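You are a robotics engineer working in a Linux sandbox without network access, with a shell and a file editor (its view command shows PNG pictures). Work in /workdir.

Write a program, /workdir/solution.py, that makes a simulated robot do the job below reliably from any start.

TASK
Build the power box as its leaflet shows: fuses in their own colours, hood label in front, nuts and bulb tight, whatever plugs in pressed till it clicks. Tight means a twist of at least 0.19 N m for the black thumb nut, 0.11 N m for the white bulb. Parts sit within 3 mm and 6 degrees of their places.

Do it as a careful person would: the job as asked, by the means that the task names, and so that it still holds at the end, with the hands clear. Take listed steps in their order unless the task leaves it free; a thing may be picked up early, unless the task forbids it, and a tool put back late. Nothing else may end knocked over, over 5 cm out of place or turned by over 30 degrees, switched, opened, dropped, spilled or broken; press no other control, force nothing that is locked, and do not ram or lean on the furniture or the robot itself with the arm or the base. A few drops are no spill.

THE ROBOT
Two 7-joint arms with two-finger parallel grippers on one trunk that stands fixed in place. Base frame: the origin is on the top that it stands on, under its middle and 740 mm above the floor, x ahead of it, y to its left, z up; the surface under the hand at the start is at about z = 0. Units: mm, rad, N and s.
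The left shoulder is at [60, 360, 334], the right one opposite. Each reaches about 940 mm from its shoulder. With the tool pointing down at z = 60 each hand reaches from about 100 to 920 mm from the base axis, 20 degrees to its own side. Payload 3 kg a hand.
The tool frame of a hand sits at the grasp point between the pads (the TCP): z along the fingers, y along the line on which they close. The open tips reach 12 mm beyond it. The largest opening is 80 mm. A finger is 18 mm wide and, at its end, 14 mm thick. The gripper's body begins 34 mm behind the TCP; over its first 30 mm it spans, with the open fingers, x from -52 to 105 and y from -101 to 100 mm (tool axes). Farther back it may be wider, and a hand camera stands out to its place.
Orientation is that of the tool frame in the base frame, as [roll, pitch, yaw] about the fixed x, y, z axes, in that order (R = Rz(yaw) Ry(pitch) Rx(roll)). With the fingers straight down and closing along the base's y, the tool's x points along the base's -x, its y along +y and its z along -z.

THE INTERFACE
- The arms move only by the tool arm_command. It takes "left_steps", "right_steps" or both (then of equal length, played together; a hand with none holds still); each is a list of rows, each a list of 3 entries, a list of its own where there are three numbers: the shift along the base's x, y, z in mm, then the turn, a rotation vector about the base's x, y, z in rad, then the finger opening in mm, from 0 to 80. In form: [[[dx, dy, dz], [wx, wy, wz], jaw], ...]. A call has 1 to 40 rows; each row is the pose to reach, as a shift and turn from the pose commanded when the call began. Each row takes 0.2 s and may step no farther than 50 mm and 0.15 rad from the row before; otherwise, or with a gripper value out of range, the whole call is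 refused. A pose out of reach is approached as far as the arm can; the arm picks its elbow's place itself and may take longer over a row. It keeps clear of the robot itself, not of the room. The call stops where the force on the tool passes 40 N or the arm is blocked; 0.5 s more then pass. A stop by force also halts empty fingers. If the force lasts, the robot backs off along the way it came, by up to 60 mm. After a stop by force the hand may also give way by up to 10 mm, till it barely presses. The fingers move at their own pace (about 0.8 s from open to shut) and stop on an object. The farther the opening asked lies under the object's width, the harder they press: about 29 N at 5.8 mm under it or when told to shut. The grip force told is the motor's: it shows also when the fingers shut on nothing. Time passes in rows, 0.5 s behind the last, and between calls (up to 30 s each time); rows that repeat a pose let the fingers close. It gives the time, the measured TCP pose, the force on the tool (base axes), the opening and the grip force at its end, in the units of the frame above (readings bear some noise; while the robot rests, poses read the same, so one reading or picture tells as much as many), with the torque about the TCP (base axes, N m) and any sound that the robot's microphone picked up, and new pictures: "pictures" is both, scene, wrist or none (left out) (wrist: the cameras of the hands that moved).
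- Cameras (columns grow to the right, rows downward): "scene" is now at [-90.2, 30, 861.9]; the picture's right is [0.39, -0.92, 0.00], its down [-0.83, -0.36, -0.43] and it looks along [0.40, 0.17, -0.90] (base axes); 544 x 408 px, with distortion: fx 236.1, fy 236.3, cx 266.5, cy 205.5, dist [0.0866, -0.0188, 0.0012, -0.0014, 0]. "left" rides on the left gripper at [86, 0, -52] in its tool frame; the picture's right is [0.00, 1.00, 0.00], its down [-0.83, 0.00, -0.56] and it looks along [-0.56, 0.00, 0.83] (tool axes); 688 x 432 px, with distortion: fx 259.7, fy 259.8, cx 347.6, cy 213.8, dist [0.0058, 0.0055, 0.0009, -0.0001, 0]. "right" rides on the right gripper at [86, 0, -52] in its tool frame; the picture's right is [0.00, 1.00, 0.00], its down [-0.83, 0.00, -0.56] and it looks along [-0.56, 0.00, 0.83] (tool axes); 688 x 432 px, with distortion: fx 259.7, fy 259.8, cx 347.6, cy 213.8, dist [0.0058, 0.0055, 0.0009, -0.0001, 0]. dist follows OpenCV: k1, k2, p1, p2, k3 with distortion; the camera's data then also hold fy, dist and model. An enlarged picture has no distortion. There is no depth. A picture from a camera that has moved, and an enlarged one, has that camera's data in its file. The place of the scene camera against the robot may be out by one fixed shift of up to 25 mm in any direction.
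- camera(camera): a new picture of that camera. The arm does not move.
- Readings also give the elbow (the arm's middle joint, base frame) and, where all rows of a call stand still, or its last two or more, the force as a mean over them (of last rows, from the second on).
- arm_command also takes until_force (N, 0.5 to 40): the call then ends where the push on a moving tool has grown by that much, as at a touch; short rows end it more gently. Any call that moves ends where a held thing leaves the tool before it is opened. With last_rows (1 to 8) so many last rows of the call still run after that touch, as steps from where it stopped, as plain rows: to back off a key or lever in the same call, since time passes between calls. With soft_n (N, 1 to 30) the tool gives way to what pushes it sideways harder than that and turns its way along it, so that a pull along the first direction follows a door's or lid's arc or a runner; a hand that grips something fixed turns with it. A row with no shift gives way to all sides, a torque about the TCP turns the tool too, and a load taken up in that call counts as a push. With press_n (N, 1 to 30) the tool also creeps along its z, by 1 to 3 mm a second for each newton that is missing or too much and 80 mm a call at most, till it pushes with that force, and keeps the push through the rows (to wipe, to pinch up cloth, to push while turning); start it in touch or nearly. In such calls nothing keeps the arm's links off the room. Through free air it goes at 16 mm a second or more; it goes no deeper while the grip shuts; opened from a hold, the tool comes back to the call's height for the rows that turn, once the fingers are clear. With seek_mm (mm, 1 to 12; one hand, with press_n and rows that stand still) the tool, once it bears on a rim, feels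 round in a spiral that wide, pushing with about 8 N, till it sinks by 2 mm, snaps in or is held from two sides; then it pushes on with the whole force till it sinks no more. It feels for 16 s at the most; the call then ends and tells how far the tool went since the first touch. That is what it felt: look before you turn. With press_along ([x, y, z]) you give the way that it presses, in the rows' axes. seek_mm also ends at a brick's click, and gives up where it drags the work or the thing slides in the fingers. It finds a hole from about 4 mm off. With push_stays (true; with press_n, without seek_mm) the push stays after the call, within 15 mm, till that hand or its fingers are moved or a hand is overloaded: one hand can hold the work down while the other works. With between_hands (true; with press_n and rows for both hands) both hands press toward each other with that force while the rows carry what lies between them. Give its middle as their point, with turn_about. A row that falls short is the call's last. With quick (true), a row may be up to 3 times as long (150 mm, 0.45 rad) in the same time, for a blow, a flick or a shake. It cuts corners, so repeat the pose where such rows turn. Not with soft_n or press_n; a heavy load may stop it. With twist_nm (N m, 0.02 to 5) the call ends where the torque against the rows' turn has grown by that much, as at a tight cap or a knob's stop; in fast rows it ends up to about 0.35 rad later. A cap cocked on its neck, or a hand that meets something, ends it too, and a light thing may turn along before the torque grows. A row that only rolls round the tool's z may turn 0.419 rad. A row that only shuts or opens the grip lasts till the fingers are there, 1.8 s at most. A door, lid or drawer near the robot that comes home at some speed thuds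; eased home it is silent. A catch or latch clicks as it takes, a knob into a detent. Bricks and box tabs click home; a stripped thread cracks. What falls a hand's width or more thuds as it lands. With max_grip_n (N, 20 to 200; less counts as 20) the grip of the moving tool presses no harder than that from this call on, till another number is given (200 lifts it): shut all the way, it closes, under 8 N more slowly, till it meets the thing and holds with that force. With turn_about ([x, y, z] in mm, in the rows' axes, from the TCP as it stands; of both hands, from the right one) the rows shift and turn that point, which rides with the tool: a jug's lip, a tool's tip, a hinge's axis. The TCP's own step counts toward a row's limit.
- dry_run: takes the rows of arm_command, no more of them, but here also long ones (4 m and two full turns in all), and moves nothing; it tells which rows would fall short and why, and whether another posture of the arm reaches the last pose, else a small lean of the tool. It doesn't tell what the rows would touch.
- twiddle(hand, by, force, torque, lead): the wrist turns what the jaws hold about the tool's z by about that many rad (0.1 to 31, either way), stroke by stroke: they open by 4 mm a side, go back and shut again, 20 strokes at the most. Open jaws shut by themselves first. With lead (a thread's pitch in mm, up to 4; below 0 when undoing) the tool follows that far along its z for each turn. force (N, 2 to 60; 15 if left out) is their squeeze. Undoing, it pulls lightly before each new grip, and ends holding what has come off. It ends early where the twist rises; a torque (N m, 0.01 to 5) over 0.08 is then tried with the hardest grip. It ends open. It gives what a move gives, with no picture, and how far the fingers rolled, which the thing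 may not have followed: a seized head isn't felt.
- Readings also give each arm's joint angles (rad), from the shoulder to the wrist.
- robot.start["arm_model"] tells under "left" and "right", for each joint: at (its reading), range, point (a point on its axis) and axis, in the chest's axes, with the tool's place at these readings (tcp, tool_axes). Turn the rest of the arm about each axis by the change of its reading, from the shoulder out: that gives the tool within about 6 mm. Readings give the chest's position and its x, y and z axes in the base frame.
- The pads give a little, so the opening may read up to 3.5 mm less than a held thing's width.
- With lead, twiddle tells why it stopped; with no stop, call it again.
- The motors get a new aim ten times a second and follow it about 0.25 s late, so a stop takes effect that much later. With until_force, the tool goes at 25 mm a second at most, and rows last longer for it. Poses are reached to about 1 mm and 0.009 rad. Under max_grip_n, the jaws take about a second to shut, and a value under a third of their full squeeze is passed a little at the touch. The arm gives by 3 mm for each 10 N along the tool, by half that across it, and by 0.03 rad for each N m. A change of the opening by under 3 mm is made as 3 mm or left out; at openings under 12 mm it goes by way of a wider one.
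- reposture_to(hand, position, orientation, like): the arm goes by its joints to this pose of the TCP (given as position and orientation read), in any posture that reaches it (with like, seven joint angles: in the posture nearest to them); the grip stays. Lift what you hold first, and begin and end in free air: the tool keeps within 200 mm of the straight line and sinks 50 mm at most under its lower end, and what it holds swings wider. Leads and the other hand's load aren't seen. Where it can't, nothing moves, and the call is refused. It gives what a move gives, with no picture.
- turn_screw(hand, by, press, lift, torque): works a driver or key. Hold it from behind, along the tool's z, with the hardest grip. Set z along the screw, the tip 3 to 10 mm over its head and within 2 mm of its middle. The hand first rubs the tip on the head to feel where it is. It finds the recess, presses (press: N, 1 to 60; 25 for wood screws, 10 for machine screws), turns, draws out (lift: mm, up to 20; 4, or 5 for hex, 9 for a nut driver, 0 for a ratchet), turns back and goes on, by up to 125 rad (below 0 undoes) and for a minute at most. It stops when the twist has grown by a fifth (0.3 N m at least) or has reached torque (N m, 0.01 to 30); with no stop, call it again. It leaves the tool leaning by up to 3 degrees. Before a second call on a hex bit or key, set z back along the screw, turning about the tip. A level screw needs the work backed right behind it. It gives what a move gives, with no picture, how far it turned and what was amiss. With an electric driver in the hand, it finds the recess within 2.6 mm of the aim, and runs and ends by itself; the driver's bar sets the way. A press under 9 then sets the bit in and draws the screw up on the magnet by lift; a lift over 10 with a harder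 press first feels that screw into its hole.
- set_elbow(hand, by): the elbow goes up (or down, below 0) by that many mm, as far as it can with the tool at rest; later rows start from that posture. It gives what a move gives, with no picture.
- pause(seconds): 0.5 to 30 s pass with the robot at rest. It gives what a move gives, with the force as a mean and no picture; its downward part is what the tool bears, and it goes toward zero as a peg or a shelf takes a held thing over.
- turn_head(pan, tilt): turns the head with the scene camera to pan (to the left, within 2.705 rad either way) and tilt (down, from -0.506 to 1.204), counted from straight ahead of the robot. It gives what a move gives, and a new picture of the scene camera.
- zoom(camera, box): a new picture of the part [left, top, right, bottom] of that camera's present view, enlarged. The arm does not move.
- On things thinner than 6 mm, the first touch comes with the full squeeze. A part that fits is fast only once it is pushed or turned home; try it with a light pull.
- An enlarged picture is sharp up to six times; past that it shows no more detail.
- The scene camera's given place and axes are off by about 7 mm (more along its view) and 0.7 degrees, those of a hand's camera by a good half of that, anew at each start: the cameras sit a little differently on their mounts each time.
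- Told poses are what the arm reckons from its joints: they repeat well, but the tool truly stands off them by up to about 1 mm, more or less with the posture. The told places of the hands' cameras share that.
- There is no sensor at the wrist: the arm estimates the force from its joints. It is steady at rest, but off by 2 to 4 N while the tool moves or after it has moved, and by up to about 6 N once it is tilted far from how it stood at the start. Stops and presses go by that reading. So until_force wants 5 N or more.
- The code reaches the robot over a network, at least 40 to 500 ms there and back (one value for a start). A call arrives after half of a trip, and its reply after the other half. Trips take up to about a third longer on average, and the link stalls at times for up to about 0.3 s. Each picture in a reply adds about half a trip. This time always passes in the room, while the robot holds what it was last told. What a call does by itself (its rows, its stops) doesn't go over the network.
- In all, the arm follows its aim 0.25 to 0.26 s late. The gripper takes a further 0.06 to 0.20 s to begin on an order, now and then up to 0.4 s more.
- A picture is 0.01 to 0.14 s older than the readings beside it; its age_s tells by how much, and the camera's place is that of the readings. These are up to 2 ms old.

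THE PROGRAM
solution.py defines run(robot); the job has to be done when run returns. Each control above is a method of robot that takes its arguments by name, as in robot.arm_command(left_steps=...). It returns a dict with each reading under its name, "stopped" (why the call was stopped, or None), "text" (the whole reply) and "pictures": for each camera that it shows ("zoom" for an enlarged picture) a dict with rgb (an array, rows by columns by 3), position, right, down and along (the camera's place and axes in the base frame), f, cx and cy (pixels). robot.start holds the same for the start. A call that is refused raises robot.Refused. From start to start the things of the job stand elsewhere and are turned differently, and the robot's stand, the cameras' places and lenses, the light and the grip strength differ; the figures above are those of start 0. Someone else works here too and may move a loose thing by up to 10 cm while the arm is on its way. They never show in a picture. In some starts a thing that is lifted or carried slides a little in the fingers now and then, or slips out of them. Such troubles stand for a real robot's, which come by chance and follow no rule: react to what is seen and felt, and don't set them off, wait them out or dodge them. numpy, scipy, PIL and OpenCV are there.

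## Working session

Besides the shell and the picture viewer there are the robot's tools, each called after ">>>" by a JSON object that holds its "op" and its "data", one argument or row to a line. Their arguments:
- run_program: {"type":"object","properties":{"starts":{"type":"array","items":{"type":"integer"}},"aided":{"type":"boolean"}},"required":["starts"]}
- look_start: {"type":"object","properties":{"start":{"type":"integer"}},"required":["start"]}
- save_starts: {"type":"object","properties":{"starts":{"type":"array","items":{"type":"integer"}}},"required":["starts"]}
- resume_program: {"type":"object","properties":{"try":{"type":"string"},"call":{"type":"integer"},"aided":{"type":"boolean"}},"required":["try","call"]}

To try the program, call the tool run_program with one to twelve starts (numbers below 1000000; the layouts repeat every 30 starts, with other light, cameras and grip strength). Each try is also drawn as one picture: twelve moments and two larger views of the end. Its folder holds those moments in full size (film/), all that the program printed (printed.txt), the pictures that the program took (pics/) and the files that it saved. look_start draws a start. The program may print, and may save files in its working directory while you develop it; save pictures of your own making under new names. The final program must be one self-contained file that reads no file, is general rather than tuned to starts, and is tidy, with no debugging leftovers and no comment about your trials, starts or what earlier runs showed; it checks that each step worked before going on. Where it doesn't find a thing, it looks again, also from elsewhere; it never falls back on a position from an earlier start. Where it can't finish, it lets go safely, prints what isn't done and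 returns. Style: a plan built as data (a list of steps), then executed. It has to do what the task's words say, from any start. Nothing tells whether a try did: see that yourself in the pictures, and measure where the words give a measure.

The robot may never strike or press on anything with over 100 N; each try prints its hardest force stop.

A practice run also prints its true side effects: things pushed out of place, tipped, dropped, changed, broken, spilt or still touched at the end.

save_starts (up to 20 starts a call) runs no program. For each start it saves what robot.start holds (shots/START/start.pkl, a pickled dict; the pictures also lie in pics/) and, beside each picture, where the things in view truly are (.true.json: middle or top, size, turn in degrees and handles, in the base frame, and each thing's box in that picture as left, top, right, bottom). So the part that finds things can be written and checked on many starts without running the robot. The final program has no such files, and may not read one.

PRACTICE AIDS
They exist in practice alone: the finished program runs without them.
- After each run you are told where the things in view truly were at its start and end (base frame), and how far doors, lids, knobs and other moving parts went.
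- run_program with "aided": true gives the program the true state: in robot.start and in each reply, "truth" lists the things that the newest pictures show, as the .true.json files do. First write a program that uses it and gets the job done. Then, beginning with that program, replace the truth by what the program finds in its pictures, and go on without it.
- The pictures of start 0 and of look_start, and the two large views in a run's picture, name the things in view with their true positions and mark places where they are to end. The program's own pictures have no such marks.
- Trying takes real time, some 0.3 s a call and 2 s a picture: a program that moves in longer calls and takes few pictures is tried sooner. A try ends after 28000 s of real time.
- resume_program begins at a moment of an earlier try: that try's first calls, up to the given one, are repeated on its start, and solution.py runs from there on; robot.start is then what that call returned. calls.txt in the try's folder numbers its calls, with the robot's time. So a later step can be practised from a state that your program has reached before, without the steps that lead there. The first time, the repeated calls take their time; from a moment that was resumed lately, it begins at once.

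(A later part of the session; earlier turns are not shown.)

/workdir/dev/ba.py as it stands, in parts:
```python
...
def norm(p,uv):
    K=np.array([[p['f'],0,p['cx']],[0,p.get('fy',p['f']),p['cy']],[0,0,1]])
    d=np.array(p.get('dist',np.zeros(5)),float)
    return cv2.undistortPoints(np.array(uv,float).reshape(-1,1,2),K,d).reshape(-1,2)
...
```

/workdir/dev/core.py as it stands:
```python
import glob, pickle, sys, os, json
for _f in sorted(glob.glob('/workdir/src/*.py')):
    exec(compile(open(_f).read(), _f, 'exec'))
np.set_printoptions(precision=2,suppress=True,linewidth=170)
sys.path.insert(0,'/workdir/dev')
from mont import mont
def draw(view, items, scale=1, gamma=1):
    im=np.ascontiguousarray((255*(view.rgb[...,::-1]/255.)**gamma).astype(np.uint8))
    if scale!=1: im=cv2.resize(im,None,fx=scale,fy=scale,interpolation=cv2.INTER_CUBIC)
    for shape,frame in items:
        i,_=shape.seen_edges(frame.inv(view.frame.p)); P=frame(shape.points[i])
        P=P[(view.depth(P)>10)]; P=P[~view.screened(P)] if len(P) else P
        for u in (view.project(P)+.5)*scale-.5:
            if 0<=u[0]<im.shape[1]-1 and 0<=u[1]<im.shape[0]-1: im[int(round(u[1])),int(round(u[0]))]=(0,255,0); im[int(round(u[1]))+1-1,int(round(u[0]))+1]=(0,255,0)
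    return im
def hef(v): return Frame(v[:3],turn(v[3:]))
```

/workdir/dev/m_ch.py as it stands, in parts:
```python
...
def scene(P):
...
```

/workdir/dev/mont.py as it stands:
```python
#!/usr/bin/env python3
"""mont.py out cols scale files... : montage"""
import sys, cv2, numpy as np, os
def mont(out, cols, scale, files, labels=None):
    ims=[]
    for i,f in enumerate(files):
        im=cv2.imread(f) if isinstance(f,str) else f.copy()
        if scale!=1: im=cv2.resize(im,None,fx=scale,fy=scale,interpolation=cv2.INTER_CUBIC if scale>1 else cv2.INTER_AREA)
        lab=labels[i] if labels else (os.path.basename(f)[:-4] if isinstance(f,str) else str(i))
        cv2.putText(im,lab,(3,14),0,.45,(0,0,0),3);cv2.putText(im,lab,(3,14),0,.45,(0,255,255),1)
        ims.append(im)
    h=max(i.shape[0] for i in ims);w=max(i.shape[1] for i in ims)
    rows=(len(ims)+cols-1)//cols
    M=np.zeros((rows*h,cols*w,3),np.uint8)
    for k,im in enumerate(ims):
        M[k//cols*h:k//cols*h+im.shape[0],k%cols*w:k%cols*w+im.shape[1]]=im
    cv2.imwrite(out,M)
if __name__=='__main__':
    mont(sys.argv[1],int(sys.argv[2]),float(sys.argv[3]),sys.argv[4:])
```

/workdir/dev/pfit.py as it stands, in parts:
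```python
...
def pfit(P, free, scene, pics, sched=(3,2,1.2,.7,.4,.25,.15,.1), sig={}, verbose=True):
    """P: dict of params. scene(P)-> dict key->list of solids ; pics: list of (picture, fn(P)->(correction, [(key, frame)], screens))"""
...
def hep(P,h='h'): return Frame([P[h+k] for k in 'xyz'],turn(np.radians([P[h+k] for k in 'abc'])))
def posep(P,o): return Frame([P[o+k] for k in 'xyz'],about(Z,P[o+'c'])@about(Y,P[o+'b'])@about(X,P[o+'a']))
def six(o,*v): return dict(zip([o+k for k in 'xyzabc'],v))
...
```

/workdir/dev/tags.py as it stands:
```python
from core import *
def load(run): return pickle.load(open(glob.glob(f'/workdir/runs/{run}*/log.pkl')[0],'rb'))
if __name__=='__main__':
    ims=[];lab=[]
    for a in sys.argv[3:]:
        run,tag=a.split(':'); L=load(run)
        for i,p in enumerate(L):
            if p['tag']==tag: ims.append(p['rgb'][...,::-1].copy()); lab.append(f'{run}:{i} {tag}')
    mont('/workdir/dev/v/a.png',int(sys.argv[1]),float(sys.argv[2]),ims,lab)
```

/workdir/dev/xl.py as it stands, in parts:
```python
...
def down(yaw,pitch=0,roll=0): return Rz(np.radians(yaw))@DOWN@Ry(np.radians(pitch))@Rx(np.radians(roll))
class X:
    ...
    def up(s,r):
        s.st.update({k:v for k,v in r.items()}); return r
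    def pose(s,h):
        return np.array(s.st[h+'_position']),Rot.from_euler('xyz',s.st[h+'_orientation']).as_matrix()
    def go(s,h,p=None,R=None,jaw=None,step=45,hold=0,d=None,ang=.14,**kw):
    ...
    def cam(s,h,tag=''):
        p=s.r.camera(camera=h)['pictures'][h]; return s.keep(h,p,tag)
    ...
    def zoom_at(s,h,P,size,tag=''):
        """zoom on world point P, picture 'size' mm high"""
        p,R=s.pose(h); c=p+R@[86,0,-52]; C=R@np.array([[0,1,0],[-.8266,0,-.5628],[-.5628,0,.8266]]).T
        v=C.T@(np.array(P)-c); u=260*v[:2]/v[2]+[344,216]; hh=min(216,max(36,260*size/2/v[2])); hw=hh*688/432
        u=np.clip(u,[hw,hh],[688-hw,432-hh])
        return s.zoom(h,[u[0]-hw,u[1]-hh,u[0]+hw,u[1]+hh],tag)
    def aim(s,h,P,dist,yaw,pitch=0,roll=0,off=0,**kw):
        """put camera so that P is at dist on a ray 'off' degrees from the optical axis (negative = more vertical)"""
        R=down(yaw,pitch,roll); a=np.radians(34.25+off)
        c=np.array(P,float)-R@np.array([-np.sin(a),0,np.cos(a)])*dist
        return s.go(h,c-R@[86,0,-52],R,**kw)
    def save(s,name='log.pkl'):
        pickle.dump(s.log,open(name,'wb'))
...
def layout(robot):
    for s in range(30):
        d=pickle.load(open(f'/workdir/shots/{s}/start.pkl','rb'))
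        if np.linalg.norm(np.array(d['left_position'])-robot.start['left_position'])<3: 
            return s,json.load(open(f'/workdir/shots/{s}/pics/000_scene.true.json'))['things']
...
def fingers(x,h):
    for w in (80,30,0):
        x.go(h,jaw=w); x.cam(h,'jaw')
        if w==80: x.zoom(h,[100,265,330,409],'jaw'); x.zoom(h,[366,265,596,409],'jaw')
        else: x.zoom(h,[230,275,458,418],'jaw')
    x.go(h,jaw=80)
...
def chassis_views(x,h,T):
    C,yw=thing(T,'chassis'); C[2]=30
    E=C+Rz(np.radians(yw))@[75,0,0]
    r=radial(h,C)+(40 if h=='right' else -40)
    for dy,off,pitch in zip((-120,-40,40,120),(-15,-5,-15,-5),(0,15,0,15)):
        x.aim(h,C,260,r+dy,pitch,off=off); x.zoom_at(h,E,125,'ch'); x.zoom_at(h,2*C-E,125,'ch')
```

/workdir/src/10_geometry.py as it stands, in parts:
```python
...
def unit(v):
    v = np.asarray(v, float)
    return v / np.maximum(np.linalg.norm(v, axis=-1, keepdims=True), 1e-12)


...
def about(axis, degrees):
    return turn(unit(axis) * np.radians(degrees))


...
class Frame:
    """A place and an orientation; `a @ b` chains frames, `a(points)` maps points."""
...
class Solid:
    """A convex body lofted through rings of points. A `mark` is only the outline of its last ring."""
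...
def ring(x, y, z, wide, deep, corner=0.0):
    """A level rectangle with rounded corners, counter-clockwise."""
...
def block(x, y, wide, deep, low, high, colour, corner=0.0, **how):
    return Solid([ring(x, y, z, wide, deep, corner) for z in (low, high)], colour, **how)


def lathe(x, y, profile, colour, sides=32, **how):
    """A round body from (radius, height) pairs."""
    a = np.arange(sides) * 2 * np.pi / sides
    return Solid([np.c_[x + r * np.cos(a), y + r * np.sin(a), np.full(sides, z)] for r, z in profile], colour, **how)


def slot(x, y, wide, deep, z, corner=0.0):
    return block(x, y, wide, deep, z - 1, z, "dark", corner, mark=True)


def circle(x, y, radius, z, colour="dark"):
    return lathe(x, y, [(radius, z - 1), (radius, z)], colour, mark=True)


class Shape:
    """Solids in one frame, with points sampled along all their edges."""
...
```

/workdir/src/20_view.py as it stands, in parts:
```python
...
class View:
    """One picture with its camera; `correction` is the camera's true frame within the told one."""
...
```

View /workdir/dev/v/a.png

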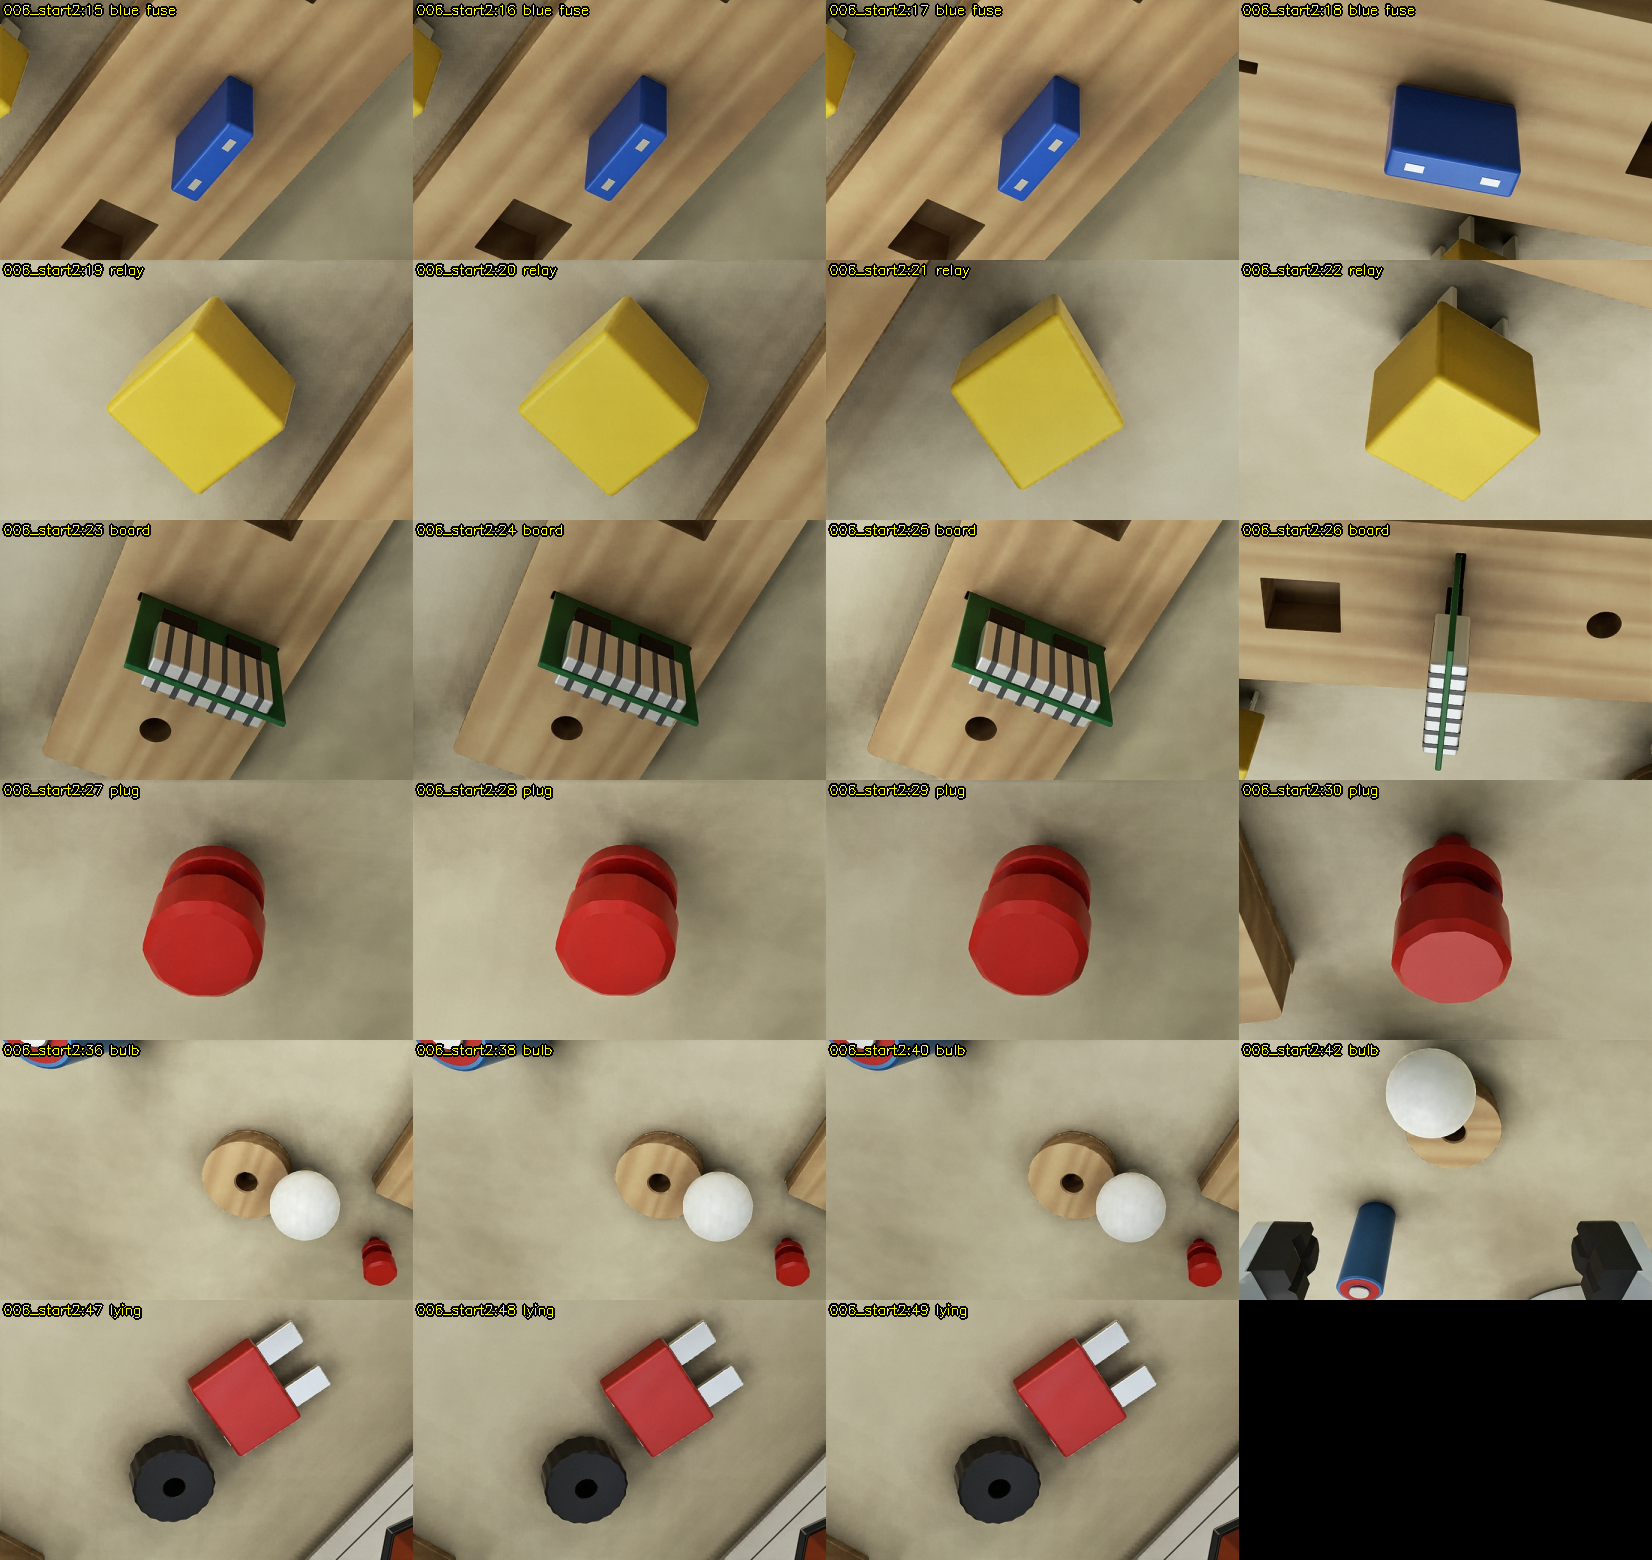

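```bash
cd /workdir; cat runs/006_start2/printed.txt | cut -c1-330 | head -8; python3 - <<'EOF'
import pickle,numpy as np
np.set_printoptions(precision=2,suppress=True)
L=pickle.load(open('/workdir/runs/006_start2/log.pkl','rb'))
for p in L[7:30:2]: print(p['tag'],p['tcp'],p['q'])
EOF
cd dev; python3 tags.py 4 .6 006_start1:plug 006_start1:bulb 006_start1:plate 006_start1:hood  006_start4:relay
```

```text
ch [301.6 302.  223.5] [1.157, 0.586, 0.079, 1.51, -0.051, 1.047, 1.424]
ch [304.7 307.2 210. ] [1.044, 0.857, 0.297, 1.077, -0.211, 1.499, 0.093]
ch [301.4 301.9 223.4] [0.791, 0.663, 0.559, 1.496, -0.379, 1.096, -1.192]
ch [298.6 297.7 208.9] [0.599, 0.621, 0.731, 1.758, -0.726, 0.761, -2.328]
blue fuse [403.  109.4 175.3] [-0.344, 1.581, 1.658, 2.053, -1.559, 1.548, -3.644]
blue fuse [403.  109.6 174.9] [-0.344, 1.58, 1.656, 2.053, -1.559, 1.548, -3.641]
relay [416.7   5.3 143.7] [-0.595, 1.66, 1.639, 2.239, -1.597, 1.682, -3.644]
relay [351.7  24.8 161.5] [-0.557, 1.204, 1.56, 2.34, -1.309, 1.314, -0.496]
board [444.7 -63.2 152.8] [-0.808, 1.511, 1.616, 2.325, -1.501, 1.562, -3.643]
board [443.4 -63.1 152. ] [-0.792, 1.723, 1.672, 2.328, -1.616, 1.749, -3.646]
plug [ 462.7 -188.2  147.1] [-1.173, 1.71, 1.646, 2.477, -1.593, 1.723, -3.644]
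plug [ 462.8 -188.1  147.1] [-1.171, 1.709, 1.648, 2.477, -1.593, 1.723, -3.641]
```

View /workdir/dev/v/a.png

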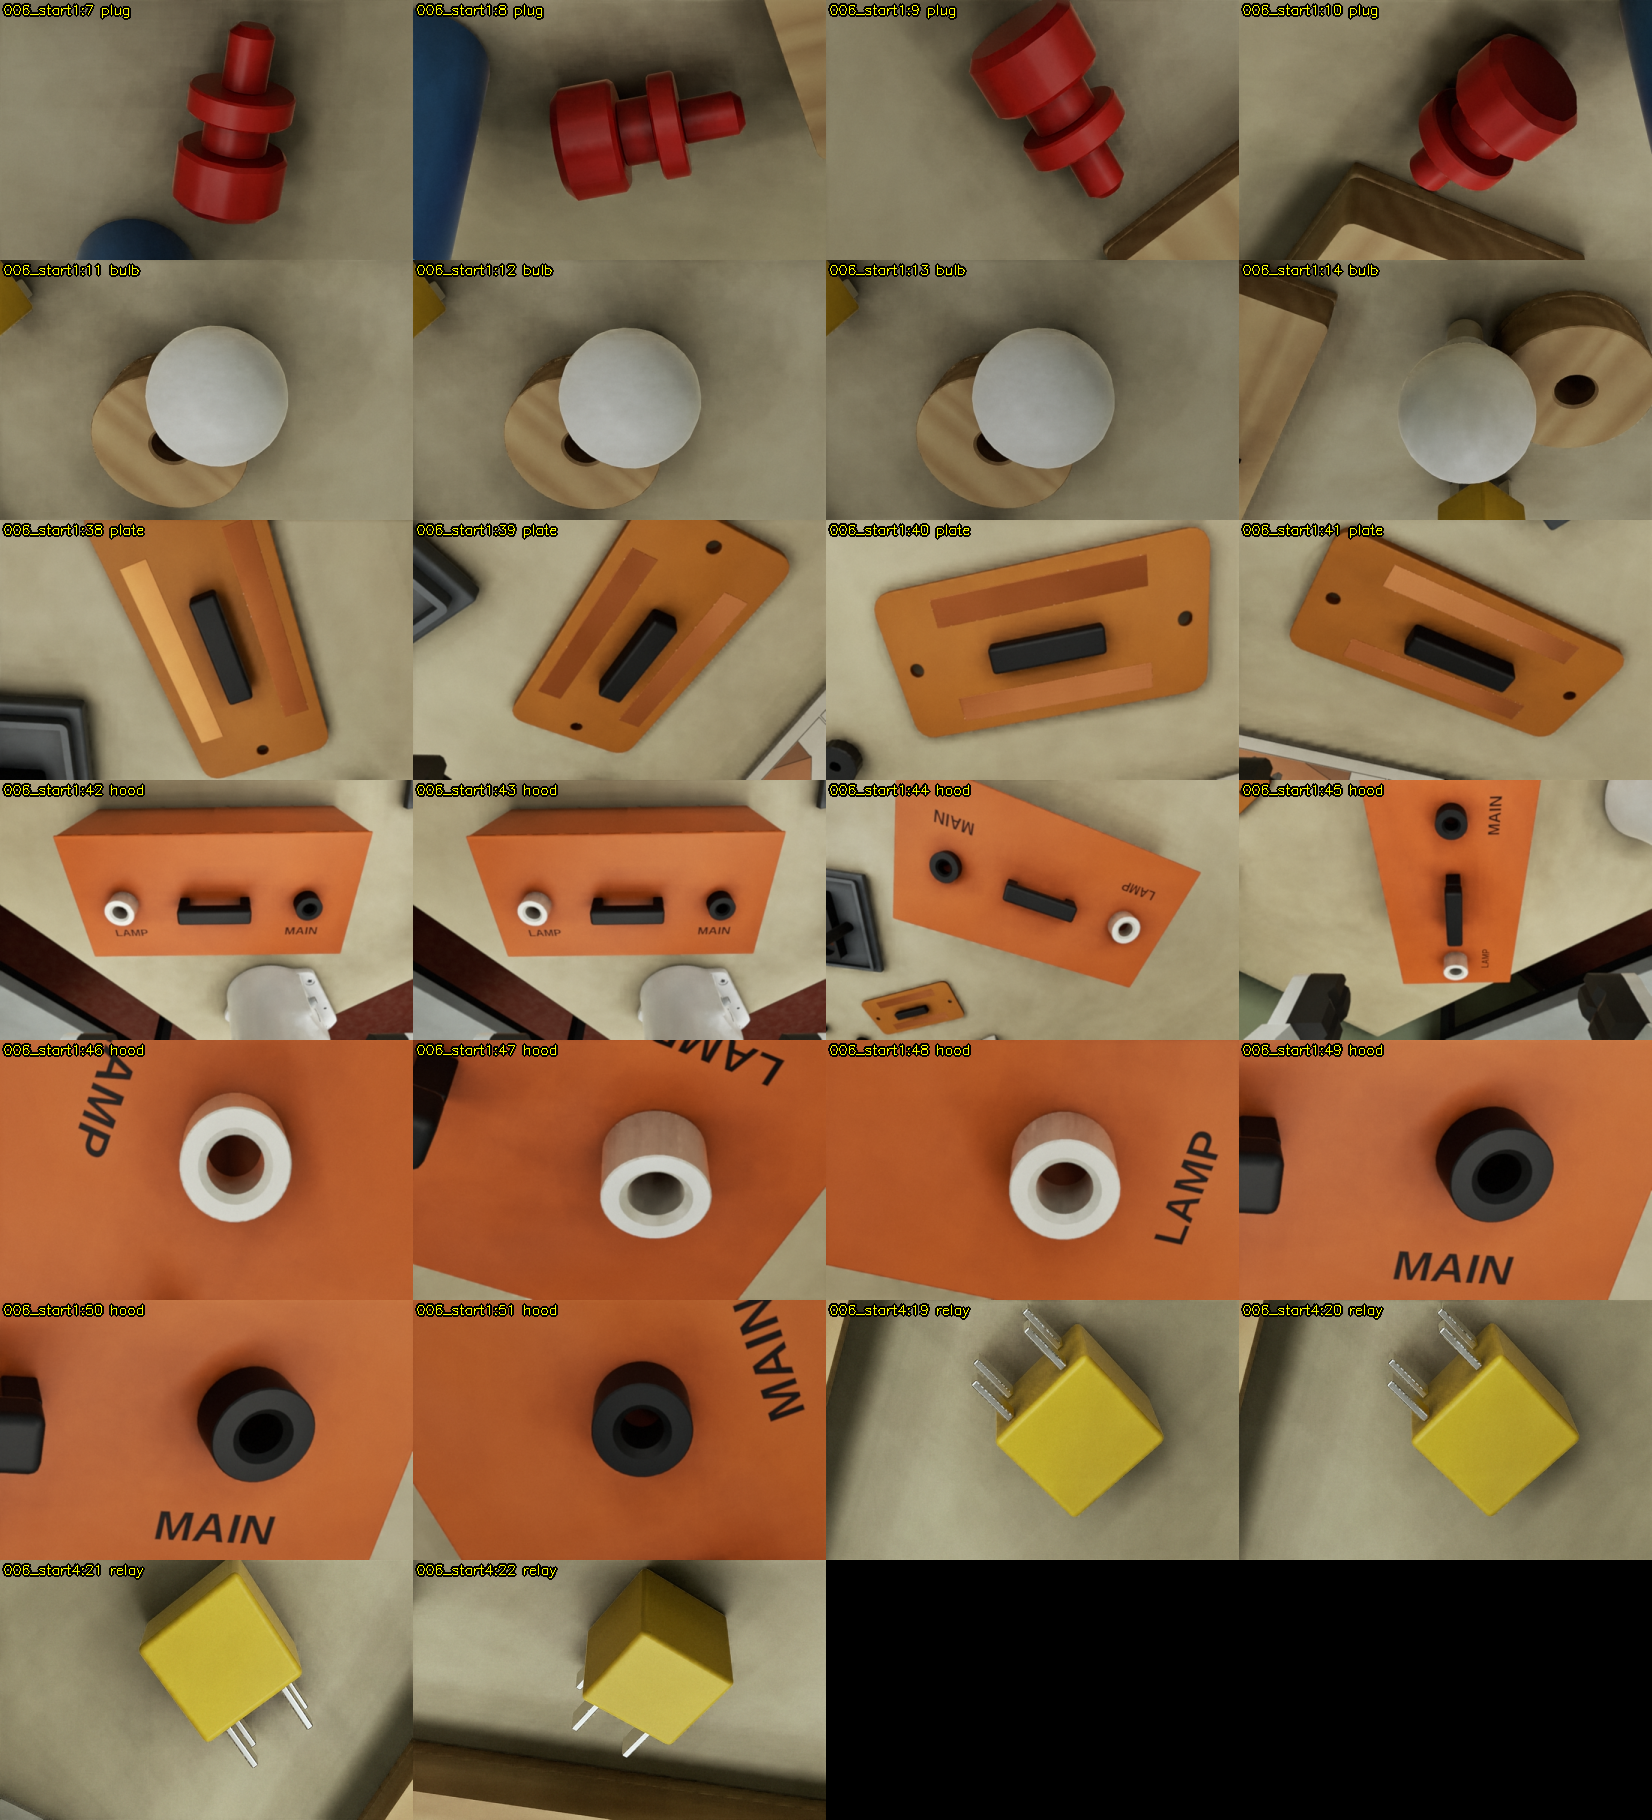

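```bash
cd /workdir/dev; cat > m_he.py <<'EOF'
from pfit import *
from tags import load
import m_ch
CH=json.load(open('/workdir/dev/ch.json'))
CH.update(bl=288.2,bw=143.9,bh=14,rl=276.5,rw=132.5,rh=22,ril=268.2,riw=124.1,cx=-40,cl=120,cw=94,ch=32,px=40,py=26,wr=16.6,pd=72,pr=6.9,ph=81.5,sr=3,sh=100.5,tr=2.8,fx=78,fy=42,fl=36,fw=18,fh=30,fs=8.5,fsl=8.9,fsw=2.5,ex=78,el=32.1,eh=30,es=8,et=8,esl=7.1,esw=2.5,gx=119.2,gl=11.4,gw=57,gh=29.8,gsl=2.5,gsw=48.6)
def truth(s,name,k=0):
    t=[t for t in json.load(open(f'/workdir/shots/{s%30}/pics/000_scene.true.json'))['things'] if name in t['name']][k]; return np.array(t['centre']),t['yaw']
def handeye(run,h,extra=()):
    s=int(run.split('start')[1]); L=[p for p in load(run) if p['tag']=='ch' and p['hand']==h]
    c,yw=truth(s,'chassis'); P={**CH,**six('h',0,0,0,0,0,0),**six('o',c[0],c[1],0,0,0,yw)}
    pics=[(p,lambda P:(hep(P),[('c',posep(P,'o'))],[])) for p in L]
    free=list(six('h',*[0]*6))+['ox','oy','oc']
    P=pfit(P,free,m_ch.scene,pics,sched=(8,6,4,3,2,1),sig={'ha':.4,'hb':.4,'hc':.4},verbose=False)
    P=pfit(P,free+['oz','oa','ob']+list(extra),m_ch.scene,pics,sched=(1,.5,.25,.15,.1))
    return {k:P[k] for k in six('h',*[0]*6)}
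if __name__=='__main__':
    HE={}
    for run,h in (('006_start1','right'),('006_start1','left'),('006_start2','right'),('006_start4','right')):
        print(run,h); HE[run+h]=handeye(run,h,('gx','gh','ph','sh'))
    json.dump(HE,open('/workdir/dev/he.json','w'))
EOF
python3 m_he.py
cat > m_parts.py <<'EOF'
from pfit import *
from tags import load
from m_he import truth
HE=json.load(open('/workdir/dev/he.json'))
def job(run,h,tag,P,fixed,scene,sched=(5,3,2,1.2,.7,.4,.25,.15,.1),pick=None,pose=None):
    L=[p for p in load(run) if p['tag']==tag and p['hand']==h]; he=hep(HE[run+h])
    keep=[]
    for p in L:
        if all(np.linalg.norm(p['position']-q['position'])>5 or abs(p['cx']-q['cx'])>20 for q in keep): keep.append(p)
    pics=[(p,lambda P:(he,[('c',(pose or (lambda P:posep(P,'o')))(P))],[])) for p in keep]
    sc=lambda P:{'c':scene(type('p',(),P))}
    print(run,tag,len(keep))
    P=pfit(P,[k for k in P if k[0]=='o' and len(k)==2 and k not in fixed],sc,pics,sched=sched[:3],verbose=False)
    P=pfit(P,[k for k in P if k not in fixed],sc,pics,sched=sched[2:],sig={k:2 for k in P})
    S=Shape(sc(P)['c'],.5)
    OUT.extend(draw(View(p,he),[(S,f(P)[1][0][1])],1,.7) for p,f in pics[:2])
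    return P
OUT=[]
def rb(w,d,lo,hi,r,c): return Solid([ring(0,0,lo,w-2*r*.7,d-2*r*.7,r*.3),ring(0,0,lo+r*.7,w,d,r),ring(0,0,hi-r*.7,w,d,r),ring(0,0,hi,w-2*r*.7,d-2*r*.7,r*.3)],c)
fuse=lambda p:[block(0,0,p.w,p.d,p.bl,p.h,'red',1)]+[block(j*p.bx,0,p.bw,p.bt,0,p.bl,'steel') for j in(-1,1)]+[slot(j*p.mx,0,p.mw,p.md,p.h) for j in(-1,1)]
relay=lambda p:[block(0,0,p.w,p.w,p.bl,p.h,'y',1)]+[block(j*p.bx,i*p.by,p.bw,p.bt,0,p.bl,'steel') for j in(-1,1) for i in(-1,1)]
plug=lambda p:[lathe(0,0,[(p.r0,0),(p.r1,p.z0),(p.r1,p.z1)],'r'),lathe(0,0,[(p.r2,p.z1),(p.r2,p.z2)],'r'),lathe(0,0,[(p.r3,p.z2),(p.r3,p.z3)],'r'),lathe(0,0,[(p.r5,p.z3),(p.r4,p.z3+2),(p.r4,p.z4),(p.r5,p.h)],'r')]
plate=lambda p:[block(0,0,p.l,p.w,0,p.t,'o',p.r),block(0,0,p.gl,p.gw,p.t,p.gh,'k',1)]+[circle(j*p.hx,0,p.hr,p.t) for j in(-1,1)]+[slot(0,j*p.sy,p.sl,p.sw,p.t) for j in(-1,1)]
hood=lambda p:[block(0,0,p.l,p.w,0,p.h,'o'),block(0,0,p.gl,p.gw,p.g0,p.g1,'k',1),lathe(p.lx,0,[(p.lr,p.h),(p.lr,p.lh)],'w'),circle(p.lx,0,p.li,p.lh),lathe(p.mx,0,[(p.mr,p.h),(p.mr,p.mh)],'w'),circle(p.mx,0,p.mi,p.mh)]+[block(j*p.px,0,p.pl,p.gw,p.h,p.g0,'k') for j in(-1,1)]
board=lambda p:[block(0,0,p.t,p.w,0,p.h,'g'),block(0,0,p.st,p.sw,p.s0,p.s1,'s')]
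nut=lambda p:[lathe(0,0,[(p.r,0),(p.r,p.h)],'k'),circle(0,0,p.hr,p.h)]
cell=lambda p:[lathe(0,0,[(p.r,0),(p.r,p.h-.7),(p.r-.7,p.h)],'k'),circle(0,0,p.rr,p.h),lathe(0,0,[(p.br,p.h),(p.br,p.bh)],'s')]
rack=lambda p:[block(0,0,p.l,p.w,0,p.h,'w',4),slot(p.x1,0,p.sl,p.sw,p.h),slot(p.x3,0,p.ql,p.qw,p.h),circle(p.x5,0,p.hr,p.h)]
if __name__=='__main__':
    F=dict(w=29,d=9,bl=12,h=34,bx=8.5,bw=8,bt=1.5,mx=8.5,mw=4,md=2)
    job('006_start2','right','lying',dict(**six('o',500,198,4.5,90,0,-18),**F),('oa','ob','h','mx','mw','md'),fuse,pose=lambda P:posep(P,'o')@Frame((0,0,-17),np.eye(3)) if 0 else Frame([P['ox'],P['oy'],P['oz']],about(Z,P['oc'])@about(X,-90))@Frame((0,0,-17)))
    job('006_start2','right','blue fuse',dict(**six('o',445,20,8,0,0,-90),**F),('oa','ob','h','bx','bw','bt'),fuse)
    R=dict(w=28,bl=12,h=39,bx=8,by=8,bw=6.3,bt=1.5)
    job('006_start2','right','relay',dict(**six('o',375,-4,0,0,0,-19),**R),('oa','ob','oz'),relay)
    G=dict(r0=3,r1=4.7,z0=2,z1=14,r2=12,z2=20,r3=7,z3=27,r4=13,z4=40,r5=11,h=42)
    job('006_start1','right','plug',dict(**six('o',449,-595,12,0,90,-7),**G),('oa','h'),plug,pose=lambda P:Frame([P['ox'],P['oy'],P['oz']],about(Z,P['oc']+PA)@about(Y,P['ob']))@Frame((0,0,-21))) if (PA:=float(sys.argv[1]))<999 else 0
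    job('006_start1','left','plate',dict(**six('o',434,-21,0,0,0,-95),l=168,w=80,t=3,r=9,gl=56,gw=14,gh=18,hx=72,hr=3.6,sy=26,sl=108,sw=14),('oa','ob','oz'),plate)
    job('006_start1','left','hood',dict(**six('o',307,267,0,0,0,-129),l=284,w=140,h=106,gl=68,gw=12,g0=125,g1=135,lx=-90,lr=14,lh=124,li=9,mx=90,mr=13,mh=120,mi=7.5,px=29,pl=10),('oa','ob','oz'),hood)
    job('006_start2','right','board',dict(**six('o',445,-89,5,0,3,-90),t=1.8,w=48,h=58,st=10,sw=36,s0=36,s1=57),('oa','h'),board)
    job('006_start2','right','cell',dict(**six('o',365,100,0,0,0,0),r=16,h=66,rr=13.5,br=7,bh=68),('oa','ob','oz','oc'),cell)
    job('006_start2','right','lying',dict(**six('o',495,160,0,0,0,0),r=12.3,h=15,hr=3.3),('oa','ob','oz','oc'),nut)
    job('006_start2','right','rack',dict(**six('o',445,-30,0,0,0,-90),l=280,w=56,h=20,x1=-110,sl=26,sw=3,x3=0,ql=24,qw=18,x5=110,hr=5.5),('oa','ob','oz'),rack)
    mont('/workdir/dev/v/a.png',4,.65,OUT)
EOF
python3 m_parts.py 90
```

```text
006_start1 right
rms px 0.28 support 0.49
hx=-1.51(±4.7), hy=-1.89(±4.7), hz=8.48(±4.0), ha=-0.75(±1.7), hb=-0.30(±1.4), hc=-0.34(±2.7), ox=215.23(±4.8), oy=-105.57(±3.8), oc=-118.92(±1.7), oz=0.79(±4.6), oa=0.19(±2.3), ob=0.66(±1.9), gx=118.79, gh=29.83, ph=81.50(±5.0), sh=100.50(±5.0)
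006_start1 left
rms px 0.39 support 0.67
hx=-4.72, hy=-2.84, hz=6.57, ha=-0.22, hb=0.03, hc=0.05, ox=216.27, oy=-108.56, oc=-119.10, oz=1.21, oa=0.08, ob=-0.02, gx=119.13, gh=29.84(±0.2), ph=81.48(±0.2), sh=100.33(±0.3)
006_start2 right
rms px 0.42 support 0.63
hx=1.15, hy=0.93, hz=-0.80, ha=0.17, hb=0.18, hc=-0.09, ox=302.31, oy=300.96, oc=88.13, oz=0.04, oa=0.02, ob=0.11, gx=119.19, gh=29.62, ph=81.49(±0.2), sh=99.93(±0.2)
006_start4 right
rms px 0.35 support 0.73
hx=-2.64, hy=4.22, hz=-0.33, ha=-0.05, hb=-0.25, hc=-0.06, ox=304.66, oy=250.35, oc=-89.94, oz=0.80, oa=0.08, ob=-0.06, gx=119.03, gh=29.92, ph=81.38(±0.2), sh=99.86(±0.2)
006_start2 lying 1
rms px 0.34 support 0.41
ox=518.42(±0.9), oy=201.96(±1.1), oz=-30.28(±1.8), oc=-18.18(±0.4), w=26.18(±0.9), d=7.47(±1.8), bl=12.04(±1.2), bx=9.83(±0.4), bw=8.02(±0.8), bt=0.17(±0.6)
006_start2 blue fuse 2
rms px 0.38 support 0.42
ox=444.68, oy=19.01, oz=8.32, oc=-89.88(±0.3), w=29.25, d=8.03, bl=12.14(±0.2), mx=8.49, mw=4.16(±0.3), md=2.44(±0.3)
006_start2 relay 3
rms px 0.45 support 0.53
ox=374.39, oy=-4.87, oc=-18.41(±0.2), w=27.75, bl=12.94(±0.2), h=38.05, bx=8.02(±0.9), by=7.27, bw=6.31(±1.8), bt=0.02(±0.2)
006_start1 plug 4
rms px 0.66 support 0.10
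ox=449.32, oy=-594.82, oz=13.95, ob=105.57(±0.3), oc=-12.45(±0.3), r0=3.01(±2.0), r1=6.41, z0=0.00(±0.2), z1=13.62(±0.2), r2=11.87, z2=19.05(±0.2), r3=7.12(±0.2), z3=24.37(±0.2), r4=11.08, z4=45.17(±0.3), r5=11.54
006_start1 plate 4
rms px 0.48 support 0.52
ox=435.20, oy=-20.97, oc=-94.77, l=168.01, w=79.75, t=6.87, r=9.89(±0.3), gl=59.10(±0.2), gw=13.07, gh=18.09, hx=72.06(±0.2), hr=3.52, sy=25.99, sl=108.05(±0.2), sw=13.79
006_start1 hood 8
rms px 0.54 support 0.54
ox=307.06, oy=266.44, oc=-128.58, l=283.34(±0.2), w=139.63, h=105.48, gl=69.51, gw=13.86(±0.2), g0=122.56(±0.2), g1=134.96(±0.2), lx=-91.92, lr=14.11, lh=124.89, li=7.70, mx=92.09, mr=12.89, mh=121.81, mi=7.50, px=29.95, pl=9.61(±0.2)
006_start2 board 2
rms px 0.39 support 0.62
ox=444.20, oy=-91.05(±0.2), oz=4.88, ob=-3.37(±0.2), oc=-89.76, t=1.78, w=47.45, st=9.62, sw=35.63(±0.2), s0=36.39(±0.2), s1=56.79(±0.2)
006_start2 cell 3
rms px 0.51 support 0.56
ox=364.91, oy=98.98, r=15.93, h=65.80, rr=13.51, br=6.56, bh=67.97(±0.2)
006_start2 lying 1
rms px 0.51 support 0.52
ox=495.11(±0.2), oy=157.89, r=12.89, h=11.28(±0.5), hr=3.47(±0.2)
006_start2 rack 3
rms px 0.41 support 0.35
ox=450.77, oy=-31.01(±0.2), oc=-89.95, l=280.22(±0.5), w=57.32(±0.2), h=19.61, x1=-110.21(±0.9), sl=26.07(±1.4), sw=8.71(±0.7), x3=0.68(±1.1), ql=24.35(±1.8), qw=18.44(±0.9), x5=110.32(±1.2), hr=4.93(±0.9)
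```

View /workdir/dev/v/a.png

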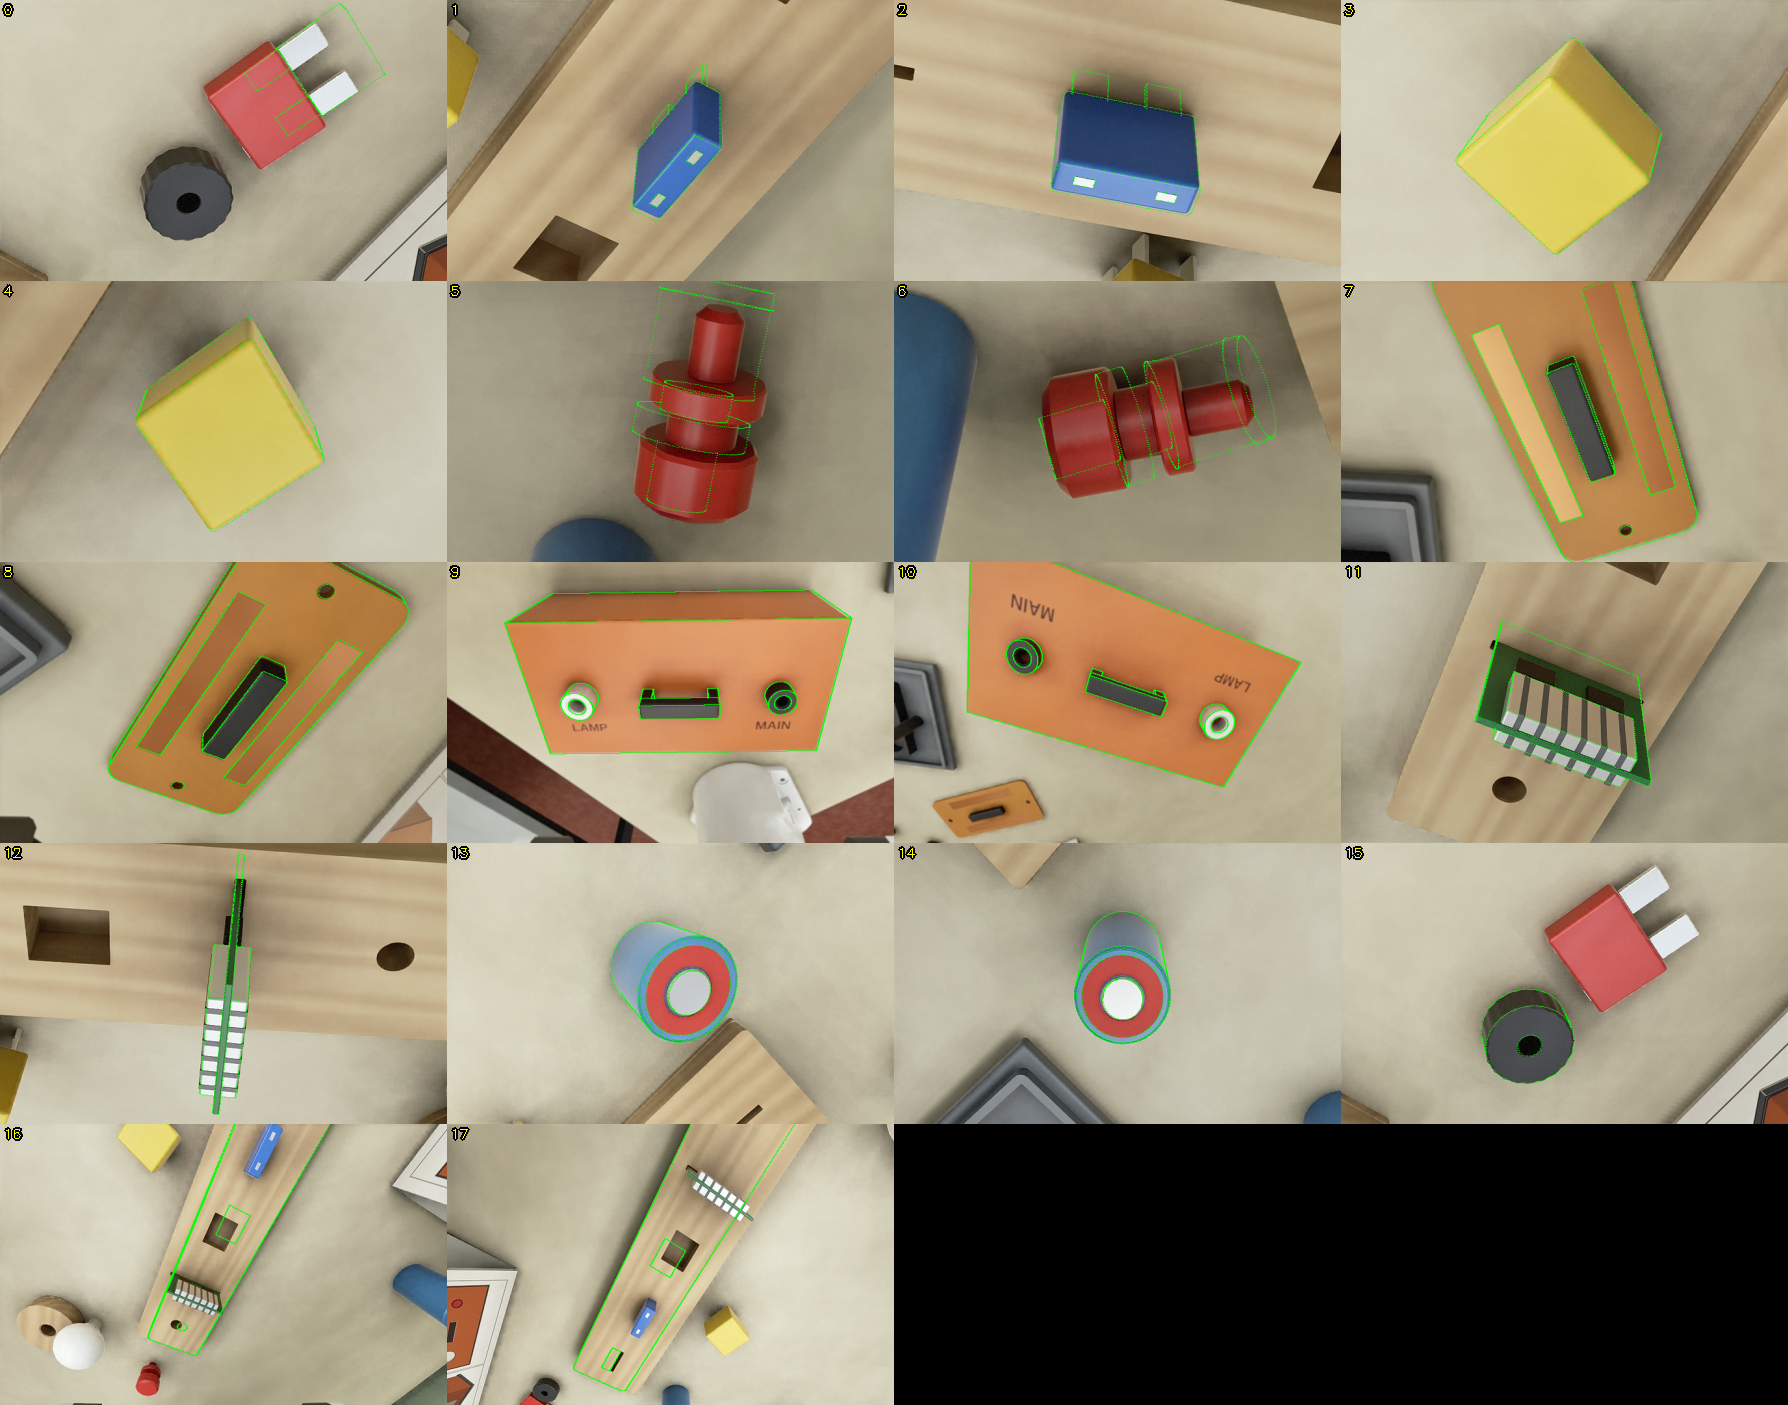

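```bash
cd /workdir; cat > src/30_kinematics.py <<'EOF'


# ---------------------------------------------------------------------------
# Arm kinematics
# ---------------------------------------------------------------------------

def cross_matrix(v):
    return np.cross(np.eye(3), v)


class Chain:
    """The joints of one arm; all methods work on many postures at once."""

    def __init__(self, model, chest):
        self.at = np.array(model["at"])
        self.low, self.high = np.array(model["range"]).T
        self.points, self.axes = chest(model["point"]), unit(model["axis"]) @ chest.R.T
        u, _, vt = np.linalg.svd(np.array(model["tool_axes"]).T)
        self.tool = chest @ Frame(model["tcp"], u @ vt)
        self.shoulder = self.points[0]

    def forward(self, q):
        """Tool places and axes, and the points and axes of all joints."""
        R, p = np.tile(np.eye(3), (len(q), 1, 1)), np.zeros((len(q), 3))
        points, axes = [], []
        for point, axis, angle in zip(self.points, self.axes, (q - self.at).T):
            points.append(R @ point + p)
            axes.append(R @ axis)
            K = cross_matrix(axis)
            R = R @ (np.eye(3) + np.sin(angle)[:, None, None] * K + (1 - np.cos(angle))[:, None, None] * (K @ K))
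            p = points[-1] - R @ point
        return R @ self.tool.p + p, R @ self.tool.R, np.stack(points, 1), np.stack(axes, 1)

    def margin(self, q):
        return np.minimum(q - self.low, self.high - q).min(-1)

    def strain(self, q):
        """How awkward postures are (elbow swung aside, joints near their ends), and the gradient of that."""
        under, over = np.maximum(0, self.low + 0.35 - q), np.maximum(0, q - self.high + 0.35)
        rest = q * (0.03, 0, 0.3, 0, 0.1, 0, 0)
        return (rest * q + 12 * (under ** 2 + over ** 2)).sum(-1), 2 * rest + 24 * (over - under)

    def solve(self, places, axes, q, steps=60, relax=True):
        """Postures for tool poses, starting from q, and whether each one reaches its pose."""
        q = np.array(q, float)
        for step in range(steps + 1):
            p, R, points, joint_axes = self.forward(q)
            error = np.c_[(places - p) / 300, Rotation.from_matrix(axes @ R.transpose(0, 2, 1)).as_rotvec()]
            if step == steps:
                return q, np.linalg.norm(error, axis=1) < 0.003
            J = np.concatenate([np.cross(joint_axes, p[:, None] - points) / 300, joint_axes], 2).transpose(0, 2, 1)
            ease = np.clip(np.minimum(q - self.low, self.high - q) / 0.1, 0.02, 1)[:, :, None]
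            JT = J.transpose(0, 2, 1) * ease
            inverse = JT @ np.linalg.inv(J @ JT + 3e-4 * np.eye(6))
            drift = -0.12 * self.strain(q)[1][..., None] * (relax and step < steps - 6)
            move = (drift + inverse @ (error[..., None] - J @ drift))[..., 0]
            move *= np.minimum(1, 0.35 / np.maximum(np.abs(move).max(1, keepdims=True), 1e-9))
            q = np.clip(q + move, self.low + 0.01, self.high - 0.01)

    def seeds(self, places, axes, swing):
        """Starting postures that face the places, with the elbow swung aside by `swing` and the wrist turned to suit."""
        q = np.tile([0, 0.1, swing, 2.2, 0.6 * swing, 0.9, 0], (len(places), 1)).astype(float)
        for joint, goal in ((0, places - self.shoulder), (6, axes[:, :, 0])):
            p, R, _, joint_axes = self.forward(q)
            now = p - self.shoulder if joint == 0 else R[:, :, 0]
            axis = joint_axes[:, joint]
            now = now - axis * (now * axis).sum(1, keepdims=True)
            angle = np.arctan2((np.cross(now, goal) * axis).sum(1), (now * goal).sum(1))
            middle = (self.low[joint] + self.high[joint]) / 2
            q[:, joint] = (angle - middle + np.pi) % (2 * np.pi) + middle - np.pi
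        return np.clip(q, self.low + 0.1, self.high - 0.1)
EOF
cat >> dev/xl.py <<'EOF'
import core
from core import Frame, Chain
def chains(robot):
    st=robot.start; ch=Frame(st['chest position'],np.array(st['chest axes']).T)
    return {h:Chain(st['arm_model'][h],ch) for h in('left','right')}
def ik(c,p,R):
    P=np.tile(p,(3,1)).astype(float);A=np.tile(R,(3,1,1))
    q0=np.vstack([c.seeds(P[:1],A[:1],s) for s in(0,1,-1)])
    q,ok=c.solve(P,A,q0); cost=c.strain(q)[0]+1e3*~ok
    return q[cost.argmin()],ok[cost.argmin()]
def rp(x,h,p,R,say=False):
    if not hasattr(x,'ch'): x.ch=chains(x.r)
    q,ok=ik(x.ch[h],p,R)
    if not ok: print('no ik',h,p); return None
    t=x.st['time_s']
    try: r=x.up(x.r.reposture_to(hand=h,position=[float(v) for v in p],orientation=[float(v) for v in Rot.from_matrix(R).as_euler('xyz')],like=[float(v) for v in q]))
    except x.r.Refused as e: print('refused',h,p,e); return None
    if say or r['stopped']:
        pp,RR=x.pose(h); print('rp',h,'dt %.1f'%(r['time_s']-t),'err',pp-p,np.degrees(Rot.from_matrix(RR@R.T).as_rotvec()),'dq',np.array(r[h+'_joint angles'])-q,'q',q,r['stopped'],extra(r))
    return r
KNOWN=('time_s','left_','right_','chest','head pan',"left joints","right joints")
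def extra(r): return [l for l in r['text'].split('\n') if not l.startswith(KNOWN)]
def aim2(x,h,P,dist,yaw,pitch=0,roll=0,off=0,**kw):
    R=down(yaw,pitch,roll); a=np.radians(34.25+off)
    c=np.array(P,float)-R@np.array([-np.sin(a),0,np.cos(a)])*dist
    return rp(x,h,c-R@[86,0,-52],R,**kw)
X.aim=aim2
EOF
cat > solution.py <<'EOF'
import sys; sys.path.insert(0,'/workdir/dev')
from xl import *
def run(robot):
    x=X(robot); s,T=layout(robot)
    x.go('left',[420,275,330])
    rp(x,'left',np.array([300,620,400.]),down(45),True)
    h='right'; rp(x,h,np.array([400,-100,260.]),down(30),True)
    fingers(x,h); chassis_views(x,h,T)
    for P,tag in (([0,0,40.],'mast'),([600,200,100.],'leaf')):
        for yw in ((90,130,170,210) if tag=='mast' else (0,40,80)):
            if x.aim(h,np.array(P),330 if tag=='mast' else 400,yw,off=15 if tag=='mast' else 5,say=True): x.cam(h,tag)
    rp(x,h,np.array([400,-250,300.]),down(90),True)
    H=np.array([420,130,330.]); 
    rp(x,h,np.array([420,-90,330.]),down(90,-45),True)
    for yw,pitch in ((0,0),(-45,0),(-90,0),(90,0),(-90,40),(90,-40)):
        rp(x,'left',H,down(yw,pitch),True); x.go('left',jaw=30)
        x.zoom_at(h,H+[0,0,70],260,'hand'); x.log[-1]['other']=x.pose('left')
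    x.save()
EOF
```

```text
(no output)
```

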